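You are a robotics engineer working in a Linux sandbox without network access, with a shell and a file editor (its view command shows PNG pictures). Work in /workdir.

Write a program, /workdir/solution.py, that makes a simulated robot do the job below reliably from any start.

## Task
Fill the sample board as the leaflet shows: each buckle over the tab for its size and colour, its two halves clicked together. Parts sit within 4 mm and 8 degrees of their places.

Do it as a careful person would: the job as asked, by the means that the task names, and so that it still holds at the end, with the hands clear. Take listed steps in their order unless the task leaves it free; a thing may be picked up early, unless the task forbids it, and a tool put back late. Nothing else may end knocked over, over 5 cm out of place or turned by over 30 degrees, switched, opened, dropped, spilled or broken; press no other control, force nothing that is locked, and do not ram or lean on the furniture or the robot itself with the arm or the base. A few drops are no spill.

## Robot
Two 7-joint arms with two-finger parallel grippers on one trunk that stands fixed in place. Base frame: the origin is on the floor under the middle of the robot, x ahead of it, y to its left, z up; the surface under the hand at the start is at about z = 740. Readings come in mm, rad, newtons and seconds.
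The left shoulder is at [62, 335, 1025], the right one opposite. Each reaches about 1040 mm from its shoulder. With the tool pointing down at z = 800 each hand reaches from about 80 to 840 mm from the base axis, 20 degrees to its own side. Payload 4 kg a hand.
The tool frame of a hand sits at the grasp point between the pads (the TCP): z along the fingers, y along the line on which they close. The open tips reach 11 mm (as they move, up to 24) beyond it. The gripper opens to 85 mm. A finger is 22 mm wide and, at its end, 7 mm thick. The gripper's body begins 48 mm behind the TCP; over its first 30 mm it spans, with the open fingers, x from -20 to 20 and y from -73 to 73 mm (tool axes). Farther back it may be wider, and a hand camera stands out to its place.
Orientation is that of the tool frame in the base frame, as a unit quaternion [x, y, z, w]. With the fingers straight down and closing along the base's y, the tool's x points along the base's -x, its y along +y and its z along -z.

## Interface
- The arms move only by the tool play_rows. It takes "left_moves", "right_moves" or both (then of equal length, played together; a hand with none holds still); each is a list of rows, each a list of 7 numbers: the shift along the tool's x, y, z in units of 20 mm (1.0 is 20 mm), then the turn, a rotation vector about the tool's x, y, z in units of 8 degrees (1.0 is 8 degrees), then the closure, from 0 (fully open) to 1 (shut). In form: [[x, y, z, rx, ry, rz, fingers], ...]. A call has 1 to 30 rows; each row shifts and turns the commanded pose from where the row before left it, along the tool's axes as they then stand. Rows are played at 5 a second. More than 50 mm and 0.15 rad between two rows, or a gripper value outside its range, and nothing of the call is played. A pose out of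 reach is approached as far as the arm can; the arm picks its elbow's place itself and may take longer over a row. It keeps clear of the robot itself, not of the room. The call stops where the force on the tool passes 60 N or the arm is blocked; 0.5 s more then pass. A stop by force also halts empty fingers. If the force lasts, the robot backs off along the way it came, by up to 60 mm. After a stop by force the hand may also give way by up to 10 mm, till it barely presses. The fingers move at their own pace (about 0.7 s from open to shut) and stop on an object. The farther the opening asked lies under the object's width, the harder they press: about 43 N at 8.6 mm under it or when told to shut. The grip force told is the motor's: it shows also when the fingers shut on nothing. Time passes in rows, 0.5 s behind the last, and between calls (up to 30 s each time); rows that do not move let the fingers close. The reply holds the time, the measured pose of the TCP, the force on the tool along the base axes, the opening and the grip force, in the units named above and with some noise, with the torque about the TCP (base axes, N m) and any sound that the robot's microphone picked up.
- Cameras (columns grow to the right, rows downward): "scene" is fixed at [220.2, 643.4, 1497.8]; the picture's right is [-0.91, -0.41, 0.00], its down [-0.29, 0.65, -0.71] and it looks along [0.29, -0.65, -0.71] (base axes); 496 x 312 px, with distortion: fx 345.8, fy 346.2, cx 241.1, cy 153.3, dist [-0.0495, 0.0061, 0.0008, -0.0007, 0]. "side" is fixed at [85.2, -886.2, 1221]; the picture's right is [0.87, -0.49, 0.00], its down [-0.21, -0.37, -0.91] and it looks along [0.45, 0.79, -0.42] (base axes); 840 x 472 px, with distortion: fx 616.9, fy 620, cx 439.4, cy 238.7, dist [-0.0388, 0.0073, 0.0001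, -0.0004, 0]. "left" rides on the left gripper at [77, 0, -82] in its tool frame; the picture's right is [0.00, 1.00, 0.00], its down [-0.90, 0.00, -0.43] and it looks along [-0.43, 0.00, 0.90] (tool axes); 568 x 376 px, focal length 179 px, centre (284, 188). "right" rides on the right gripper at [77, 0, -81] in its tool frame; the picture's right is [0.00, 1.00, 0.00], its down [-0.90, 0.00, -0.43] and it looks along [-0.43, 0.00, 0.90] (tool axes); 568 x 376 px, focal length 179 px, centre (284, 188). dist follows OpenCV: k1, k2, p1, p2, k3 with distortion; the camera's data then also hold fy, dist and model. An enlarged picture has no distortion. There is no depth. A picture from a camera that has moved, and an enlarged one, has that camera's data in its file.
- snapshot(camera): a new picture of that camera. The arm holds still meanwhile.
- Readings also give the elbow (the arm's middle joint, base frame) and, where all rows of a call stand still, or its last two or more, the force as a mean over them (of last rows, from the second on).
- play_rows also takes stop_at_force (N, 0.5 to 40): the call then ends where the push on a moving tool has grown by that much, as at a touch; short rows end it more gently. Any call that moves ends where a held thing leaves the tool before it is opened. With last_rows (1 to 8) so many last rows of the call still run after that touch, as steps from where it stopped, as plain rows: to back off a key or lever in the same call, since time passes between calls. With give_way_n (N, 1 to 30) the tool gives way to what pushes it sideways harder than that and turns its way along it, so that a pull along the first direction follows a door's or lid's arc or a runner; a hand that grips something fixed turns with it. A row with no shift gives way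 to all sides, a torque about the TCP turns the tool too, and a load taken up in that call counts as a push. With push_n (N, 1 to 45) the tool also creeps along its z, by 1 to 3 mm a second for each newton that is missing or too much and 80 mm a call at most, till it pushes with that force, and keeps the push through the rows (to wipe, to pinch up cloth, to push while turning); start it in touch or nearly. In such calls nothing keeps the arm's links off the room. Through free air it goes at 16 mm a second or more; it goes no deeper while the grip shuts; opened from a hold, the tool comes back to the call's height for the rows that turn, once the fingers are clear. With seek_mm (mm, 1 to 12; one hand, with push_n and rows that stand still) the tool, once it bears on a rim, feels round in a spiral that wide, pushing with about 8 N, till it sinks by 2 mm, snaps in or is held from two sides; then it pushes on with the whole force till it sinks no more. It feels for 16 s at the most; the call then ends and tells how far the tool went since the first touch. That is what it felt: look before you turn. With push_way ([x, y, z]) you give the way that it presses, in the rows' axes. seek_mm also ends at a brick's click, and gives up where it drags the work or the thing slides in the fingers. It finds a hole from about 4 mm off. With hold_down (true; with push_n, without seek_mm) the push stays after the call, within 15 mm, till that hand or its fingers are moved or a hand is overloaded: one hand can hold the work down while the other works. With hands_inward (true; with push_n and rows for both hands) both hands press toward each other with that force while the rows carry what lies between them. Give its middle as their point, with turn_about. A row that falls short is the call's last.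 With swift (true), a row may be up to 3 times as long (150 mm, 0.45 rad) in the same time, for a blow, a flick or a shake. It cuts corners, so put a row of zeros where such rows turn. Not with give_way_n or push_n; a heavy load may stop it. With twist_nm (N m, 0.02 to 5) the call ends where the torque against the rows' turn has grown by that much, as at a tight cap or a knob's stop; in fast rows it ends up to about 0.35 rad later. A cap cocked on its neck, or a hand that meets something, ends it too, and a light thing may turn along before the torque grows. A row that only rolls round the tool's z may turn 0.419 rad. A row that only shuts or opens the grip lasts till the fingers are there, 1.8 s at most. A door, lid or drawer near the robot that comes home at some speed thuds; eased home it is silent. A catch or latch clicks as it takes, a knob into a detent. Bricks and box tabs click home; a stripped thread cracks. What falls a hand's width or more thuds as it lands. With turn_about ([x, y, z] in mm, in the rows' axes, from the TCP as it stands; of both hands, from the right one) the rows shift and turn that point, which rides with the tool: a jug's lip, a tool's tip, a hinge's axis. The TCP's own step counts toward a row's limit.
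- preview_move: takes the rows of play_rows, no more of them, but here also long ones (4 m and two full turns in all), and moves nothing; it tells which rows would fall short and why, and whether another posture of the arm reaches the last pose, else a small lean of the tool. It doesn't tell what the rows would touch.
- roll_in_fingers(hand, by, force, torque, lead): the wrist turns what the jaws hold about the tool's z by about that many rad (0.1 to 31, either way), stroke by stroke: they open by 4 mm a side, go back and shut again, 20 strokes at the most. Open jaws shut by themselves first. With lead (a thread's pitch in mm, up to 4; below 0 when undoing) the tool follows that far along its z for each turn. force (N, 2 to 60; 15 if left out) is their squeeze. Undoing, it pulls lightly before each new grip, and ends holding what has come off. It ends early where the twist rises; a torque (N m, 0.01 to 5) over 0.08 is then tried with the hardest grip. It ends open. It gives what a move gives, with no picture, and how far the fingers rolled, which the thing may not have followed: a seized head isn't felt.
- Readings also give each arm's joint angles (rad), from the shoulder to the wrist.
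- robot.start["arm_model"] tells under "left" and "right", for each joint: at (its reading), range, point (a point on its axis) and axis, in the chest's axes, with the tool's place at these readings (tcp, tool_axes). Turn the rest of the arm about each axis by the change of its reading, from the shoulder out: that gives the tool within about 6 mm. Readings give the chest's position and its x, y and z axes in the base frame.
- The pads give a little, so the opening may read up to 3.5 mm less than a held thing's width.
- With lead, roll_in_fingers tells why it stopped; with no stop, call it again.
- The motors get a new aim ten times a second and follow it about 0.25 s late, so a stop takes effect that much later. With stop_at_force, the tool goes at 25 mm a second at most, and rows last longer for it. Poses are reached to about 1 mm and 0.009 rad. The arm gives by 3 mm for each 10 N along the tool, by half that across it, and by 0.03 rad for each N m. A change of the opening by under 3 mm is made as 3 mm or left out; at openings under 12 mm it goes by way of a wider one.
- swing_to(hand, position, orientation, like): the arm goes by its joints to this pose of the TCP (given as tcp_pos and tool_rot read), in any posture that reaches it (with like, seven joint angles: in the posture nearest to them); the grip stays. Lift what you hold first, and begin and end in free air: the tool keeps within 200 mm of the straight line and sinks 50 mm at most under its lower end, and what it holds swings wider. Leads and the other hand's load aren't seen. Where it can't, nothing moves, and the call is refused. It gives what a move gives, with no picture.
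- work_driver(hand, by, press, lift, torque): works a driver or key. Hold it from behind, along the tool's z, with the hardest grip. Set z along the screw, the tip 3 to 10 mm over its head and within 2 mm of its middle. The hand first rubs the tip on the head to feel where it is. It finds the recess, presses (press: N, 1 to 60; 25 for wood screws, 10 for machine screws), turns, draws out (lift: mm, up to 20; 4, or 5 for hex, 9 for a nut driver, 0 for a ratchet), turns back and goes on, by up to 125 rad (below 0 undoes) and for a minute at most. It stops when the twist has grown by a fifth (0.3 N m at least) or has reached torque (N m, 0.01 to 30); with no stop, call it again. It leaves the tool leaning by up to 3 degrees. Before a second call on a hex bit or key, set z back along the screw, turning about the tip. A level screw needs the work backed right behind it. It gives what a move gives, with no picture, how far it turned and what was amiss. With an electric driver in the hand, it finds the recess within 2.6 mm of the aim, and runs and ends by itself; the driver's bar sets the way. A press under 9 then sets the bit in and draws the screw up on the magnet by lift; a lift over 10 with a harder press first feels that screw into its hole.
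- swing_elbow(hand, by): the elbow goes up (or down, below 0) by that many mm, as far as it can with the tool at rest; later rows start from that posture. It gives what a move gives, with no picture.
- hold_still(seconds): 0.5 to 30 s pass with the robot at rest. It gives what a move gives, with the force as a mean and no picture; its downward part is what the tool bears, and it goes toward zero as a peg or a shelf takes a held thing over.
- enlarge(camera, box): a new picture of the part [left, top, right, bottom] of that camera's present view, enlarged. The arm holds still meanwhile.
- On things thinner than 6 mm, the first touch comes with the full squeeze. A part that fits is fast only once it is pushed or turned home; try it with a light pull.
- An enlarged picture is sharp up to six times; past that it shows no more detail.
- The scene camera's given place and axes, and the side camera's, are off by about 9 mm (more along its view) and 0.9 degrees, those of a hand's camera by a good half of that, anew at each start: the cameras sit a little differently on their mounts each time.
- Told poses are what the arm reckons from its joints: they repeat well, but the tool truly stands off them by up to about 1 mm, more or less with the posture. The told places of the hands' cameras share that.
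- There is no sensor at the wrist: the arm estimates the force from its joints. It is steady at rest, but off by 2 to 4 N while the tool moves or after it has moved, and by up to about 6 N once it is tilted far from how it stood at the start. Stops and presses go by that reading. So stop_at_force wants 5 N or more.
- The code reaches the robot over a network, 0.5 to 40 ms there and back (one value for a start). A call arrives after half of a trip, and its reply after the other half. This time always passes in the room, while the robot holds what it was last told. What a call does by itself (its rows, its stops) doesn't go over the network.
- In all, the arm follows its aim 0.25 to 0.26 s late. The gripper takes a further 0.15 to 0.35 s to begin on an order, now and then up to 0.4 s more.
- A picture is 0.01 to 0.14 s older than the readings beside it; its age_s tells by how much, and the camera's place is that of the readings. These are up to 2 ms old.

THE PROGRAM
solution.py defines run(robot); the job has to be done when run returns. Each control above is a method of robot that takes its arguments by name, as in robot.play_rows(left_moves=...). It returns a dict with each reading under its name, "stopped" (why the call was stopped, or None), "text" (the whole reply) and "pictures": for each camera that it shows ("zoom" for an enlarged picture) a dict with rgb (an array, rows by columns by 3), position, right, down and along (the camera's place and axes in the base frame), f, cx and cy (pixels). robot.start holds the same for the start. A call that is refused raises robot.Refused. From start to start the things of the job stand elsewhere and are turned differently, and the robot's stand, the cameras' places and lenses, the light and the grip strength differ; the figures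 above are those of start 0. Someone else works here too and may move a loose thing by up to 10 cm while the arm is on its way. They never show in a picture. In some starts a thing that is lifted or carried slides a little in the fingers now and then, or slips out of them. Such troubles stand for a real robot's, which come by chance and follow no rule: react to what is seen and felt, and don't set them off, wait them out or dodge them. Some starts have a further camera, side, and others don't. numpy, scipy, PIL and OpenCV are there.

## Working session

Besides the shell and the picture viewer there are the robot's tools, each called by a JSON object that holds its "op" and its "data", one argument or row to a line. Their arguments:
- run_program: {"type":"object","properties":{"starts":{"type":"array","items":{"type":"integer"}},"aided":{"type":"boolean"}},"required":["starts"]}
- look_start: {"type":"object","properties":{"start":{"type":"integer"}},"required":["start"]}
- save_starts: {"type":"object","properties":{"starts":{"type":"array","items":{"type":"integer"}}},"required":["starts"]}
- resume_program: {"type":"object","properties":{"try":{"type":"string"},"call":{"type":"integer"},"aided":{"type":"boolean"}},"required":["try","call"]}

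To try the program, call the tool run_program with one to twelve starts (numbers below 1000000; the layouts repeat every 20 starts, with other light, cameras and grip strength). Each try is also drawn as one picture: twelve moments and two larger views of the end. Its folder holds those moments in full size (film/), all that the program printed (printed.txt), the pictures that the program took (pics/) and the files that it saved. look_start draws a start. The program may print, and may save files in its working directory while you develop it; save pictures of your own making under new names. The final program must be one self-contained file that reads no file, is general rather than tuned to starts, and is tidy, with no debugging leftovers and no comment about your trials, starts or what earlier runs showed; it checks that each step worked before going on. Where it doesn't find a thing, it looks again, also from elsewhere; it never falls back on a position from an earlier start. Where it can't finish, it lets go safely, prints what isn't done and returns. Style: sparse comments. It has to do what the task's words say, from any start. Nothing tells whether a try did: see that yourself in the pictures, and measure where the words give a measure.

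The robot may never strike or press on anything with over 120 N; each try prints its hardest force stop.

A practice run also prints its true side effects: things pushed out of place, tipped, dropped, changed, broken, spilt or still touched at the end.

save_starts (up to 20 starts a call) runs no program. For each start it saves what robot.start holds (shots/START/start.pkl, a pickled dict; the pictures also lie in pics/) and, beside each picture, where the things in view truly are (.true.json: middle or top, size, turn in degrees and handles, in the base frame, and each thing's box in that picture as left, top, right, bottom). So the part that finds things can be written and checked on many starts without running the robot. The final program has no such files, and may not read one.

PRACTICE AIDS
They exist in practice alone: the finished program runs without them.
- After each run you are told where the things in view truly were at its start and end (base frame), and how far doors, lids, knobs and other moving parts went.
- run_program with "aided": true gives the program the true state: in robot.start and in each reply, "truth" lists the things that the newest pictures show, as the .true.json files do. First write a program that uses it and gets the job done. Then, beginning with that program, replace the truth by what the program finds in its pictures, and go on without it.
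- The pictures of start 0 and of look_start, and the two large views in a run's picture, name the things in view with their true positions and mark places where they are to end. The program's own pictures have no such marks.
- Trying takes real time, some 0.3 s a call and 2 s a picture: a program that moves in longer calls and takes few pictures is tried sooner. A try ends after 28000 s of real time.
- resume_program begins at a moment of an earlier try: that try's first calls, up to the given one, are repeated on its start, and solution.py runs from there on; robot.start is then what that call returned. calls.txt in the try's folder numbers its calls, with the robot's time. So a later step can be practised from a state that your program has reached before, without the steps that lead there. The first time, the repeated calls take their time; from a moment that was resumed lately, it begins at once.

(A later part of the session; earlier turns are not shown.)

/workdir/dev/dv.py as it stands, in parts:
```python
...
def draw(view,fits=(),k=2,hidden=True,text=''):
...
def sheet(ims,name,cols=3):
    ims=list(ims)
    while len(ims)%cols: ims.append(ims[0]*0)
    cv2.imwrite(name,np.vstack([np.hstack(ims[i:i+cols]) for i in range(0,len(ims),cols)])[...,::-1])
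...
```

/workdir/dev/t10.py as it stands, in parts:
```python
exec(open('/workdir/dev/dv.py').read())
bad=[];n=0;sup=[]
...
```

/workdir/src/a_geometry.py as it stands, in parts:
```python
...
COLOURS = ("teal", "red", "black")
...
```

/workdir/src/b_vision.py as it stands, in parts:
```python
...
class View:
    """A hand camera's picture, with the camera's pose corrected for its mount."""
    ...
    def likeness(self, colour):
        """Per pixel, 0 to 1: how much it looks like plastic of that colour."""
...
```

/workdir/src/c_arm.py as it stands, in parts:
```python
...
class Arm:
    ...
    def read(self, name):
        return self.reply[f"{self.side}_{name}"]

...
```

```bash
cd /workdir; wc -l src/*; ls runs/009_start0; head -150 runs/009_start0/trace.txt | cut -c1-190
```

```text
  165 src/a_geometry.py
  317 src/b_vision.py
  119 src/c_arm.py
  305 src/d_task.py
  906 total
calls.txt
film
film.png
log.pkl
pics
printed.txt
solution.py
trace.txt
>> calibrate t=0 call None
    #1 fit_board 462.9 -85.9 749.3 0.1 0.2 -0.5 | d 0.9 -1.4 -0.7 0.1 0.2 -0.5 | s 1.00 n 445
    #2 fit_board 463.4 -86.0 749.8 0.1 0.1 -0.6 | d 0.5 -0.1 0.5 0.1 0.1 -0.0 | s 1.00 n 426
    #3 fit_board 463.9 -85.8 748.4 0.3 0.2 -0.4 | d 1.0 0.2 -0.9 0.3 0.2 0.1 | s 1.00 n 411
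    #4 fit_board 460.7 -81.6 747.3 0.4 0.1 -0.4 | d -2.3 4.3 -2.0 0.4 0.1 0.2 | s 1.00 n 396
    #5 fit_board 460.4 -77.6 749.5 0.1 -0.2 -0.5 | d -2.6 8.4 0.2 0.1 -0.2 0.0 | s 1.00 n 425
    #6 fit_board 466.6 -73.9 749.6 -0.0 -0.3 -0.5 | d 3.6 12.0 0.3 -0.0 -0.3 0.0 | s 1.00 n 422
    #7 fit_board 459.9 -80.9 751.3 0.0 -0.3 -0.5 | d -3.1 5.0 2.0 0.0 -0.3 0.0 | s 1.00 n 407
  CAL mount 5.8 1.9 0.1 -0.2 0.1 -0.7 board 466.0 -80.2 750.2 0.0 0.0 0.2 scatter 0.16 6
>> calibrate t=27 call 15
    #8 fit_board 461.9 -78.9 749.5 -0.0 0.5 0.5 | d -4.2 1.3 -0.7 -0.0 0.5 0.3 | s 1.00 n 427
    #9 fit_board 462.5 -78.7 747.5 -0.2 0.5 0.5 | d -3.6 1.5 -2.7 -0.2 0.5 0.3 | s 1.00 n 410
    #10 fit_board 462.8 -82.2 748.3 -0.5 0.4 0.3 | d -3.3 -2.0 -1.9 -0.5 0.4 0.1 | s 1.00 n 395
    #11 fit_board 464.3 -83.9 748.2 -0.6 -0.0 0.5 | d -1.7 -3.8 -2.0 -0.6 -0.0 0.3 | s 1.00 n 420
    #12 fit_board 468.5 -82.8 749.1 -0.3 -0.5 0.5 | d 2.5 -2.6 -1.1 -0.3 -0.5 0.3 | s 1.00 n 417
    #13 fit_board 462.7 -82.6 748.8 -0.4 0.2 0.7 | d -3.4 -2.4 -1.4 -0.4 0.2 0.5 | s 1.00 n 398
  CAL mount -1.0 1.4 0.1 -0.6 -0.1 0.1 board 465.6 -80.3 749.6 0.0 0.0 0.3 scatter 0.18 6
>> bring wide teal body t=53 call 28
>> search wide teal body t=53 call 28
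>> survey t=53 call 28
    #14 search_parts teal ('wide', 'body') 0.85 (368 135) ; ('narrow', 'body') 0.86 (477 295)
    #14 fit_part teal 368.5 139.2 747.6 -0.0 -0.1 -3.5 | d 0.5 3.4 -0.0 -0.0 -0.1 -3.5 | s 0.81 n 154
    #14 fit_part teal 476.7 297.2 747.7 -0.0 -0.0 -3.5 | d -1.1 1.3 0.1 -0.0 -0.0 -3.5 | s 0.99 n 83
    #14 fit_part teal 492.9 296.2 747.6 0.0 -0.0 177.1 | d 1.4 0.9 -0.0 -0.0 -0.0 -2.9 | s 0.46 n 53
    #14 fit_part teal 494.4 297.3 745.4 5.9 -3.5 177.7 | d -0.1 -0.2 -2.2 -2.2 -3.8 -2.1 | s 0.44 n 49
    #14 search_parts red ('narrow', 'body') 0.89 (467 130) ; ('wide', 'body') 0.87 (379 302)
    #14 fit_part red 378.4 303.1 747.3 0.0 -0.0 -3.4 | d -0.8 1.0 -0.3 0.0 -0.0 -3.4 | s 0.85 n 156
    #14 fit_part red 466.8 133.0 747.7 0.0 -0.0 -3.3 | d -0.9 2.1 0.1 0.0 -0.0 -3.3 | s 0.85 n 74
    #14 fit_part red 483.2 131.0 747.6 0.0 -0.0 179.2 | d 2.3 -0.2 0.0 -0.0 -0.0 -0.8 | s 0.33 n 46
    #14 fit_part red 484.1 130.9 747.9 16.2 -4.5 178.2 | d 1.4 -0.0 0.3 -2.9 -10.4 -1.1 | s 0.34 n 39
    #14 search_parts black ('wide', 'body') 0.84 (473 213) ; ('narrow', 'body') 0.82 (374 219)
    #14 fit_part black 471.7 215.1 747.7 -0.0 0.0 -3.5 | d -1.3 1.7 0.1 -0.0 0.0 -3.5 | s 0.96 n 105
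    #14 fit_part black 494.7 213.6 747.6 0.0 -0.0 177.1 | d 0.5 -0.3 0.0 -0.0 -0.0 -2.9 | s 0.34 n 59
    #14 fit_part black 495.4 214.5 746.8 4.2 -7.5 178.5 | d -0.1 -1.1 -0.9 -4.8 -2.7 -1.2 | s 0.34 n 61
    #14 fit_part black 373.5 220.9 747.8 -0.0 -0.0 -3.4 | d -0.5 1.3 0.2 -0.0 -0.0 -3.4 | s 0.92 n 130
    #15 fit_part teal 370.6 138.2 747.6 0.0 0.0 -5.0 | d 2.1 -0.9 0.0 0.0 0.0 -1.5 | s 0.03 n 5
    #15 fit_part teal 366.8 137.3 746.0 -1.4 0.8 -2.9 | d -1.6 -2.1 -1.6 -1.4 0.8 0.7 | s 0.01 n 2
>> search wide teal body t=66 call 33
>> survey t=66 call 33
    #16 search_parts teal ('wide', 'body') 0.89 (407 174)
    #16 fit_part teal 406.5 174.2 747.5 0.0 -0.0 -8.6 | d -1.2 -1.0 -0.1 0.0 -0.0 1.4 | s 0.90 n 98
    #16 fit_part teal 429.2 170.8 747.6 0.0 -0.0 171.3 | d 1.6 0.8 -0.0 -0.0 -0.0 1.3 | s 0.38 n 63
    #16 fit_part teal 428.5 170.6 749.0 3.4 -4.9 172.5 | d 2.3 1.1 1.4 -3.0 -2.5 2.6 | s 0.39 n 66
    #16 search_parts red ('narrow', 'body') 0.90 (468 132)
    #16 fit_part red 486.5 131.2 747.6 0.0 -0.0 -178.3 | d -1.5 0.6 0.0 0.0 0.0 1.7 | s 0.46 n 42
    #16 fit_part red 485.9 131.2 749.0 1.3 -0.5 -178.7 | d -0.9 0.5 1.3 0.3 0.8 1.3 | s 0.37 n 34
    #16 search_parts black ('narrow', 'body') 0.78 (373 219) ; ('narrow', 'body') 0.25 (361 22) ; ('wide', 'body') 0.69 (253 98) ; ('narrow', 'body') 0.73 (513 211) ; ('narrow', 'body') 0.24
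    #16 fit_part black 481.0 212.4 747.6 -0.0 -0.0 -178.6 | d 2.5 1.8 -0.0 0.0 -0.0 1.4 | s 0.31 n 38
    #16 fit_part black 481.2 212.4 745.9 -10.7 9.5 -176.6 | d 2.3 1.8 -1.7 -6.2 -6.9 2.8 | s 0.44 n 54
    #16 fit_part black 496.2 214.1 747.7 0.0 0.0 -18.8 | d -0.0 1.6 0.1 0.0 0.0 1.2 | s 0.35 n 21
    #16 fit_part black 494.6 212.2 748.2 9.0 5.8 -26.3 | d -0.9 -0.8 0.6 7.8 7.2 -6.4 | s 0.34 n 22
    #16 fit_part black 398.7 220.8 747.6 0.0 -0.0 173.6 | d 0.1 -0.1 -0.0 -0.0 -0.0 3.6 | s 0.40 n 66
    #16 fit_part black 399.0 221.4 746.8 2.0 -6.1 174.0 | d -0.1 -0.8 -0.8 -3.9 -1.7 4.1 | s 0.41 n 74
    #17 fit_part teal 406.9 173.7 747.8 0.0 -0.1 -8.7 | d 0.5 -0.5 0.2 0.0 -0.1 -0.1 | s 0.85 n 160
    r align off -0.1 0.3 0.3 0.2 0.2 -0.2
    r feel False off 0.6 0.3 -0.5 -0.2 -0.2 0.4 F [1.4, -1.6, 0.2]
    r grip 36 -> 46.1 N 38.8 z 771.9 F [1.9, -0.9, 0.0]
    #18 fit_board 465.8 -80.0 750.2 -0.1 -0.1 0.2 | d 0.2 0.3 0.6 -0.1 -0.1 -0.1 | s 0.99 n 188
    #19 fit_part teal 518.3 -163.4 777.6 0.4 -0.0 0.1 | d -1.9 0.2 0.7 0.3 0.1 -0.3 | s 0.99 n 145
    r align off 0.4 -0.1 0.2 0.0 -0.1 0.2
    r feel False off 0.2 0.3 1.1 -0.1 -0.1 -0.2 F [0.9, -2.4, 4.6]
    r grip 60 -> 60.3 N 0.1 z 772.4 F [1.3, -0.7, -0.5]
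    #20 fit_part teal 522.2 -162.7 750.2 -0.0 0.1 0.1 | d 1.2 0.1 0.6 -0.0 0.1 -0.1 | s 0.91 n 170
>> bring wide red body t=110 call 57
    #21 fit_part red 379.4 303.4 747.6 -0.1 -0.1 -3.3 | d 0.9 0.3 0.0 -0.0 -0.1 0.1 | s 0.91 n 171
    l align off 0.1 -0.3 0.0 0.2 -0.0 0.0
    l feel False off 0.4 0.1 0.0 -0.3 -0.3 0.0 F [-0.6, -0.6, 0.5]
    l grip 36 -> 46.1 N 38.4 z 772.2 F [-0.5, -0.7, 0.6]
    #22 fit_board 465.2 -80.2 749.5 -0.1 -0.0 0.4 | d -0.5 -0.2 -0.1 -0.1 -0.0 0.2 | s 1.00 n 209
    #23 fit_part red 520.4 -78.5 776.2 0.2 -0.0 0.2 | d -1.4 0.5 0.9 0.2 0.2 -0.3 | s 0.99 n 146
    l align off -0.1 0.3 0.4 -0.1 -0.2 -0.3
    l feel False off -0.0 0.1 1.8 -0.0 0.1 0.1 F [-1.0, -0.4, 3.0]
    l grip 60 -> 60.3 N 0.0 z 771.8 F [-0.5, -1.0, 0.1]
    #24 fit_part red 520.9 -79.9 749.6 -0.0 0.0 0.6 | d 0.6 -0.1 -0.0 -0.0 0.0 0.3 | s 0.89 n 168
>> bring wide black body t=139 call 75
    #25 fit_part black 471.8 215.2 747.8 -0.1 0.0 -3.4 | d 0.0 0.1 0.2 -0.1 0.0 0.1 | s 0.92 n 175
    l align off 0.1 0.1 -0.1 -0.0 0.1 -0.2
    l feel False off -0.0 0.7 0.1 -0.0 0.1 -0.2 F [0.8, -0.5, 0.9]
    l grip 36 -> 46.1 N 38.3 z 772.4 F [0.5, -0.7, 1.0]
    #26 fit_board 465.8 -80.5 749.9 -0.1 -0.0 0.4 | d 0.6 -0.3 0.3 -0.1 -0.0 0.0 | s 0.99 n 175
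    #27 fit_part black 520.2 4.1 776.3 0.3 -0.6 -0.2 | d -1.0 0.7 0.1 0.2 -0.4 -0.6 | s 0.99 n 147
    l align off 0.1 -0.0 -0.1 0.0 0.1 0.2
    l feel False off -0.4 -0.1 1.8 0.0 0.1 0.2 F [-1.3, 0.3, 3.4]
    l grip 60 -> 60.3 N 0.1 z 772.9 F [-0.8, -1.1, 0.1]
    #28 fit_part black 520.8 3.0 749.9 -0.0 0.0 0.7 | d 0.5 0.1 0.3 -0.0 0.0 0.3 | s 0.93 n 173
>> bring wide teal clip t=163 call 92
>> search wide teal clip t=163 call 92
>> survey t=163 call 92
    #29 search_parts teal ('wide', 'clip') 0.77 (502 -366) ; ('narrow', 'clip') 0.69 (404 -277)
    #29 fit_part teal 501.2 -366.7 747.6 0.0 -0.0 -3.6 | d -0.9 -0.0 0.0 0.0 -0.0 -3.6 | s 0.81 n 150
    #29 fit_part teal 404.2 -278.1 747.8 0.0 0.0 -3.3 | d -0.2 -0.2 0.2 0.0 0.0 -3.3 | s 0.73 n 178
    #29 fit_part teal 403.8 -274.1 744.1 16.2 3.6 -3.4 | d -0.6 3.7 -3.5 16.2 3.6 -3.4 | s 0.76 n 191
    #29 search_parts red ('narrow', 'clip') 0.74 (399 -360) ; ('wide', 'clip') 0.82 (507 -284)
    #29 fit_part red 506.5 -284.6 747.6 0.0 -0.0 -3.7 | d -0.7 -0.4 0.0 0.0 -0.0 -3.7 | s 0.95 n 166
    #29 fit_part red 399.1 -360.3 747.7 0.0 0.0 -3.8 | d -0.3 0.1 0.1 0.0 0.0 -3.8 | s 0.77 n 194
    #29 fit_part red 399.3 -360.0 748.9 1.5 -1.2 -4.0 | d -0.1 0.4 1.2 1.5 -1.2 -4.0 | s 0.71 n 179
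    #29 search_parts black ('narrow', 'clip') 0.70 (496 -449) ; ('wide', 'clip') 0.71 (393 -442)
    #29 fit_part black 394.1 -442.2 747.9 -0.0 0.0 -3.7 | d 0.7 0.7 0.3 -0.0 0.0 -3.7 | s 0.83 n 277
    #29 fit_part black 496.2 -448.7 747.7 -0.0 -0.0 -3.5 | d -0.8 0.4 0.1 -0.0 -0.0 -3.5 | s 0.91 n 139
    #30 fit_part teal 501.0 -366.5 748.4 0.0 0.1 -3.6 | d -0.2 0.2 0.8 0.0 0.1 -0.1 | s 0.90 n 315
    r align off -0.6 -0.1 -0.3 0.1 -0.2 0.2
    r feel False off 0.4 0.8 -0.6 -0.1 0.2 -0.3 F [1.8, -2.4, 0.6]
    r grip 36 -> 46.1 N 37.9 z 772.4 F [1.4, -1.8, 0.9]
    #31 fit_board 465.8 -80.0 750.0 -0.1 -0.0 0.2 | d 0.0 0.5 0.4 -0.1 -0.0 -0.2 | s 1.00 n 289
    #32 fit_part teal 480.5 -163.8 779.5 0.5 -0.3 0.3 | d -1.0 -0.0 0.2 0.2 -0.4 -0.1 | s 0.87 n 183
    r align off -0.2 -0.0 0.1 0.1 0.2 -0.1
    r feel False off 1.1 -0.2 1.4 0.3 -0.2 0.4 F [1.7, -2.3, 2.3]
    r grip 60 -> 60.0 N 0.2 z 772.9 F [1.2, -3.6, -0.5]
>> slide_in wide teal clip wide teal body t=194 call 112
    #33 fit_part teal 482.0 -163.3 750.2 -0.0 0.1 0.7 | d 0.6 -0.4 0.6 -0.0 0.1 0.1 | s 0.90 n 304
    #33 fit_part teal 522.7 -162.6 750.0 -0.0 -0.1 0.2 | d 0.4 0.0 0.4 -0.0 -0.1 0.0 | s 0.86 n 152
    r align off 0.2 -0.9 0.4 -0.4 -0.1 -0.1
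    r feel False off -0.1 -0.1 -0.8 0.1 0.1 0.5 F [0.5, -2.8, 0.9]
    r grip 36 -> 46.1 N 38.7 z 773.8 F [1.2, -2.7, 0.6]
    #34 fit_part teal 482.3 -163.6 750.1 -0.0 -0.0 1.1 | d 0.3 -0.2 0.5 -0.0 -0.0 0.4 | s 0.93 n 167
    #34 fit_part teal 522.8 -162.5 749.9 -0.0 0.0 0.2 | d 0.1 0.1 0.3 -0.0 0.0 0.0 | s 0.96 n 107
    r align off 0.3 0.4 -0.1 -0.0 0.0 -0.1
    r feel False off 0.1 -0.3 -0.2 -0.0 0.0 -0.1 F [0.6, -1.6, 1.1]
    #35 fit_part teal 499.1 -163.2 750.1 0.0 -0.0 0.3 | d 0.2 -0.2 0.5 0.0 -0.0 0.2 | s 0.92 n 91
    #35 fit_part teal 522.8 -163.0 750.2 -0.1 -0.3 0.4 | d 0.0 -0.5 0.6 -0.1 -0.3 0.2 | s 0.87 n 139
    r align off 0.0 -0.0 -0.2 0.0 -0.0 -0.1
    r feel False off -1.9 0.0 -0.3 -0.0 0.2 0.4 F [-4.1, -0.8, 1.4]
    r grip 60 -> 60.3 N 0.1 z 773.8 F [0.1, -2.4, -0.3]
>> pinch wide teal clip wide teal body t=220 call 130
    #36 fit_part teal 522.7 -162.9 749.9 0.1 -0.0 0.2 | d -0.1 0.1 0.3 0.1 -0.0 -0.2 | s 0.75 n 128
    #36 fit_part teal 522.6 -162.8 750.1 0.9 0.0 0.3 | d -0.2 0.2 -0.0 1.0 0.3 -0.1 | s 0.75 n 129
    #36 fit_part teal 521.3 -162.5 750.2 0.0 -0.0 0.4 | d 2.5 0.4 0.6 0.0 -0.0 -0.3 | s 0.85 n 172
    r align off 0.4 0.3 0.5 -0.3 0.2 -0.0
    r feel False off -0.1 -0.8 0.1 0.2 0.0 -0.1 F [0.9, -1.2, 0.1]
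    HEARD snap
    r grip 75 -> 81.2 N 20.7 z 770.2 F [0.4, -2.6, 4.3]
    r grip 99 -> 85.3 N 0.1 z 769.0 F [0.6, -1.1, 1.7]
    #37 fit_part teal 522.5 -163.2 749.7 0.0 0.1 -0.2 | d -0.2 -0.2 0.1 0.0 0.1 -0.4 | s 0.85 n 147
    #37 fit_part teal 522.3 -162.8 750.4 0.0 -0.1 -0.0 | d 1.0 -0.3 0.8 0.0 -0.1 -0.4 | s 0.88 n 213
>> bring wide red clip t=240 call 141
    #38 fit_part red 506.4 -284.8 748.3 0.0 0.1 -3.6 | d -0.0 -0.2 0.7 0.0 0.1 0.0 | s 0.90 n 316
    r align off -0.5 -0.0 -0.9 0.2 0.3 -0.0
    r feel False off 0.1 0.0 0.0 -0.1 -0.2 0.1 F [0.9, -1.9, 0.3]
    r grip 36 -> 46.1 N 38.4 z 772.9 F [1.3, -1.9, -0.1]
    #39 fit_board 466.4 -80.0 750.2 -0.0 -0.0 0.2 | d 0.6 -0.0 0.6 -0.0 -0.0 0.0 | s 1.00 n 316
    #40 fit_part red 480.4 -79.8 776.9 0.2 -0.2 0.2 | d -0.8 0.0 -0.5 0.2 -0.1 0.0 | s 0.92 n 191
    r align off 0.3 -0.1 0.5 0.0 0.3 0.2
    r feel False off -0.3 -0.3 1.1 0.3 -0.1 -0.2 F [1.0, -2.5, 2.9]
    r grip 60 -> 60.0 N 0.2 z 773.8 F [1.5, -2.7, 0.9]
>> slide_in wide red clip wide red body t=268 call 160
    #41 fit_part red 480.9 -80.5 750.1 -0.0 0.1 0.1 | d 0.7 -0.3 0.5 -0.0 0.1 0.1 | s 0.94 n 316
    #41 fit_part red 522.3 -79.7 750.0 -0.1 -0.1 0.7 | d 0.3 0.1 0.4 -0.1 -0.1 0.2 | s 0.86 n 152
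    r align off -0.1 0.2 0.1 0.0 -0.1 -0.1
    r feel False off 0.0 -0.0 0.5 0.0 -0.1 -0.1 F [0.8, -1.9, 0.5]
    r grip 36 -> 46.1 N 38.8 z 775.1 F [0.8, -1.8, 0.2]
```

```bash
cd /workdir; sed -n '151,200p' runs/009_start0/trace.txt | cut -c1-150; cat > dev/rv.py <<'E'
exec(open('/workdir/dev/dv.py').read())
def load(run):
    L=pickle.load(open(glob.glob(f'/workdir/runs/{int(run):03d}_*/log.pkl')[0],'rb')); V={}; C={}
    for e in L:
        if e['kind']=='view': V[e['n']]=e
        else: C.setdefault(e['n'],[]).append(e)
    return V,C
def mkview(e):
    p=dict(e['pic']); p['rgb']=cv2.imdecode(p['png'],1); return View(p,e['mount'],e['opening'],e['white'])
def replay(v,cs):
    return [globals()[c['kind']](v,*c['a'],**c['k']) for c in cs if c['kind'].startswith('fit')]
if __name__=='__main__' and sys.argv[0].endswith('rv.py'):
    ims=[]
    for a in sys.argv[1:]:
        if ':' in a: run,a=a.split(':'); V,C=load(run)
        col=a.lstrip('0123456789'); n=int(a[:len(a)-len(col)]); v=mkview(V[n])
        if col in COLOURS: ims.append(cv2.putText(np.dstack([v.likeness(col)*255]*3).astype(np.uint8),a,(4,18),0,.55,(255,255,0),2))
        else: ims.append(draw(v,[] if col else replay(v,C.get(n,[]))[-2:],1,text=f'{run}:{a}'))
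    sheet(ims,'/workdir/dev/a.png',min(3,len(ims)))
E
python dev/rv.py 9:14 16 16black 18 34 35 36 51 51black
```

```text
    #42 fit_part red 480.7 -80.7 749.9 0.0 -0.0 0.2 | d -0.1 -0.2 0.3 0.0 -0.0 0.0 | s 0.98 n 182
    #42 fit_part red 522.2 -79.7 749.9 -0.0 -0.0 0.6 | d -0.1 0.1 0.2 -0.0 -0.0 -0.1 | s 0.97 n 111
    r align off -0.6 0.4 -0.4 0.0 0.0 0.0
    r feel False off 0.2 0.1 -0.1 0.0 0.0 0.0 F [1.6, -1.8, -0.5]
    #43 fit_part red 498.7 -79.8 750.2 0.0 -0.0 0.7 | d 0.3 0.0 0.5 0.0 -0.0 0.1 | s 0.92 n 89
    #43 fit_part red 522.3 -79.9 750.1 -0.0 -0.3 0.7 | d 0.1 -0.2 0.5 -0.0 -0.3 0.1 | s 0.85 n 135
    r align off 0.1 0.4 0.0 0.0 -0.0 0.0
    r feel False off -1.2 0.0 -0.2 0.0 0.2 0.0 F [-1.7, -2.7, 0.7]
    r grip 60 -> 60.0 N 0.0 z 775.4 F [-0.6, -2.6, 2.0]
>> pinch wide red clip wide red body t=296 call 180
    #44 fit_part red 522.7 -80.7 749.9 0.1 -0.0 0.3 | d 0.3 -0.8 0.3 0.1 -0.0 -0.3 | s 0.78 n 143
    #44 fit_part red 522.6 -80.5 750.0 1.1 -0.1 0.5 | d 0.3 -0.6 -0.0 1.1 0.2 -0.2 | s 0.81 n 145
    #44 fit_part red 521.3 -80.8 750.2 0.0 -0.1 0.8 | d 2.3 -0.9 0.5 0.0 -0.1 0.1 | s 0.83 n 167
    r align off -0.5 0.1 0.5 0.3 0.1 -0.2
    r feel False off 0.7 -0.4 -0.4 0.2 0.0 0.3 F [-0.1, -2.2, 0.0]
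    HEARD snap
    r grip 75 -> 80.9 N 21.0 z 769.6 F [-0.2, -1.8, 2.9]
    r grip 99 -> 85.3 N 0.1 z 768.7 F [1.5, -3.1, 0.8]
    #45 fit_part red 522.8 -80.5 749.9 -0.0 0.1 0.3 | d 0.1 0.1 0.3 -0.0 0.1 -0.1 | s 0.85 n 145
    #45 fit_part red 522.6 -80.3 750.5 0.0 -0.1 0.5 | d 1.3 0.4 0.9 0.0 -0.1 -0.2 | s 0.88 n 214
>> bring wide black clip t=317 call 191
    #46 fit_part black 394.0 -441.7 748.4 -0.0 -0.1 -3.6 | d -0.1 0.5 0.8 -0.0 -0.1 0.1 | s 0.90 n 313
    r align off 0.2 -0.2 0.5 0.0 0.0 -0.1
    r feel False off 0.3 -0.1 -0.8 0.0 0.0 -0.1 F [0.2, -2.6, 0.4]
    r grip 36 -> 46.1 N 37.7 z 772.1 F [0.3, -2.6, 0.5]
    #47 fit_board 466.7 -80.0 750.3 -0.0 0.0 0.2 | d 0.3 -0.0 0.7 -0.0 0.0 -0.0 | s 1.00 n 261
    #48 fit_part black 478.8 3.0 777.6 0.1 -0.4 0.7 | d -0.8 0.0 0.1 0.0 -0.2 0.3 | s 0.86 n 183
    r align off -0.2 -0.1 -0.5 -0.1 0.1 -0.1
    r feel False off 0.4 -0.0 0.8 -0.1 0.1 -0.1 F [-0.2, -0.8, 1.3]
    r grip 60 -> 60.0 N 0.1 z 773.9 F [0.0, -0.3, 0.0]
>> slide_in wide black clip wide black body t=347 call 210
    #49 fit_part black 480.6 3.2 750.3 -0.0 -0.0 0.3 | d -0.2 0.2 0.7 -0.0 -0.0 0.1 | s 0.95 n 316
    #49 fit_part black 521.6 3.5 750.1 -0.0 -0.1 0.8 | d -0.3 0.2 0.5 -0.0 -0.1 0.2 | s 0.97 n 166
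    l align off -0.0 0.3 0.6 -0.1 0.3 -0.0
    l feel False off 0.3 0.5 -0.5 0.1 -0.3 0.1 F [0.8, -1.8, 0.2]
    l grip 36 -> 46.1 N 38.1 z 774.4 F [0.8, -1.9, 0.3]
    #50 fit_part black 480.3 4.1 749.9 0.0 -0.0 0.1 | d -0.3 1.0 0.3 0.0 -0.0 -0.1 | s 0.96 n 159
    #50 fit_part black 521.2 3.5 749.8 0.0 -0.0 0.7 | d -0.4 0.0 0.2 0.0 -0.0 -0.1 | s 0.96 n 109
    l align off -0.3 -0.1 0.2 -0.0 0.1 -0.1
    l feel False off 0.1 0.5 -0.1 -0.3 -0.6 0.1 F [0.0, -0.7, -0.1]
    #51 fit_part black 506.8 0.8 749.3 0.0 -0.0 0.5 | d 1.8 1.6 -0.3 0.0 -0.0 -0.2 | s 0.33 n 22
    #51 fit_part black 510.0 0.3 746.0 -0.9 -1.9 -0.1 | d 4.9 1.1 -4.0 -0.5 -1.4 -0.8 | s 0.48 n 34
Traceback (most recent call last):
  File "solution.py", line 969, in run
    try: _run(_R(robot))
         ~~~~^^^^^^^^^^^
  File "solution.py", line 906, in run
    Job(robot).work()
    ~~~~~~~~~~~~~~~^^
  File "solution.py", line 900, in work
```

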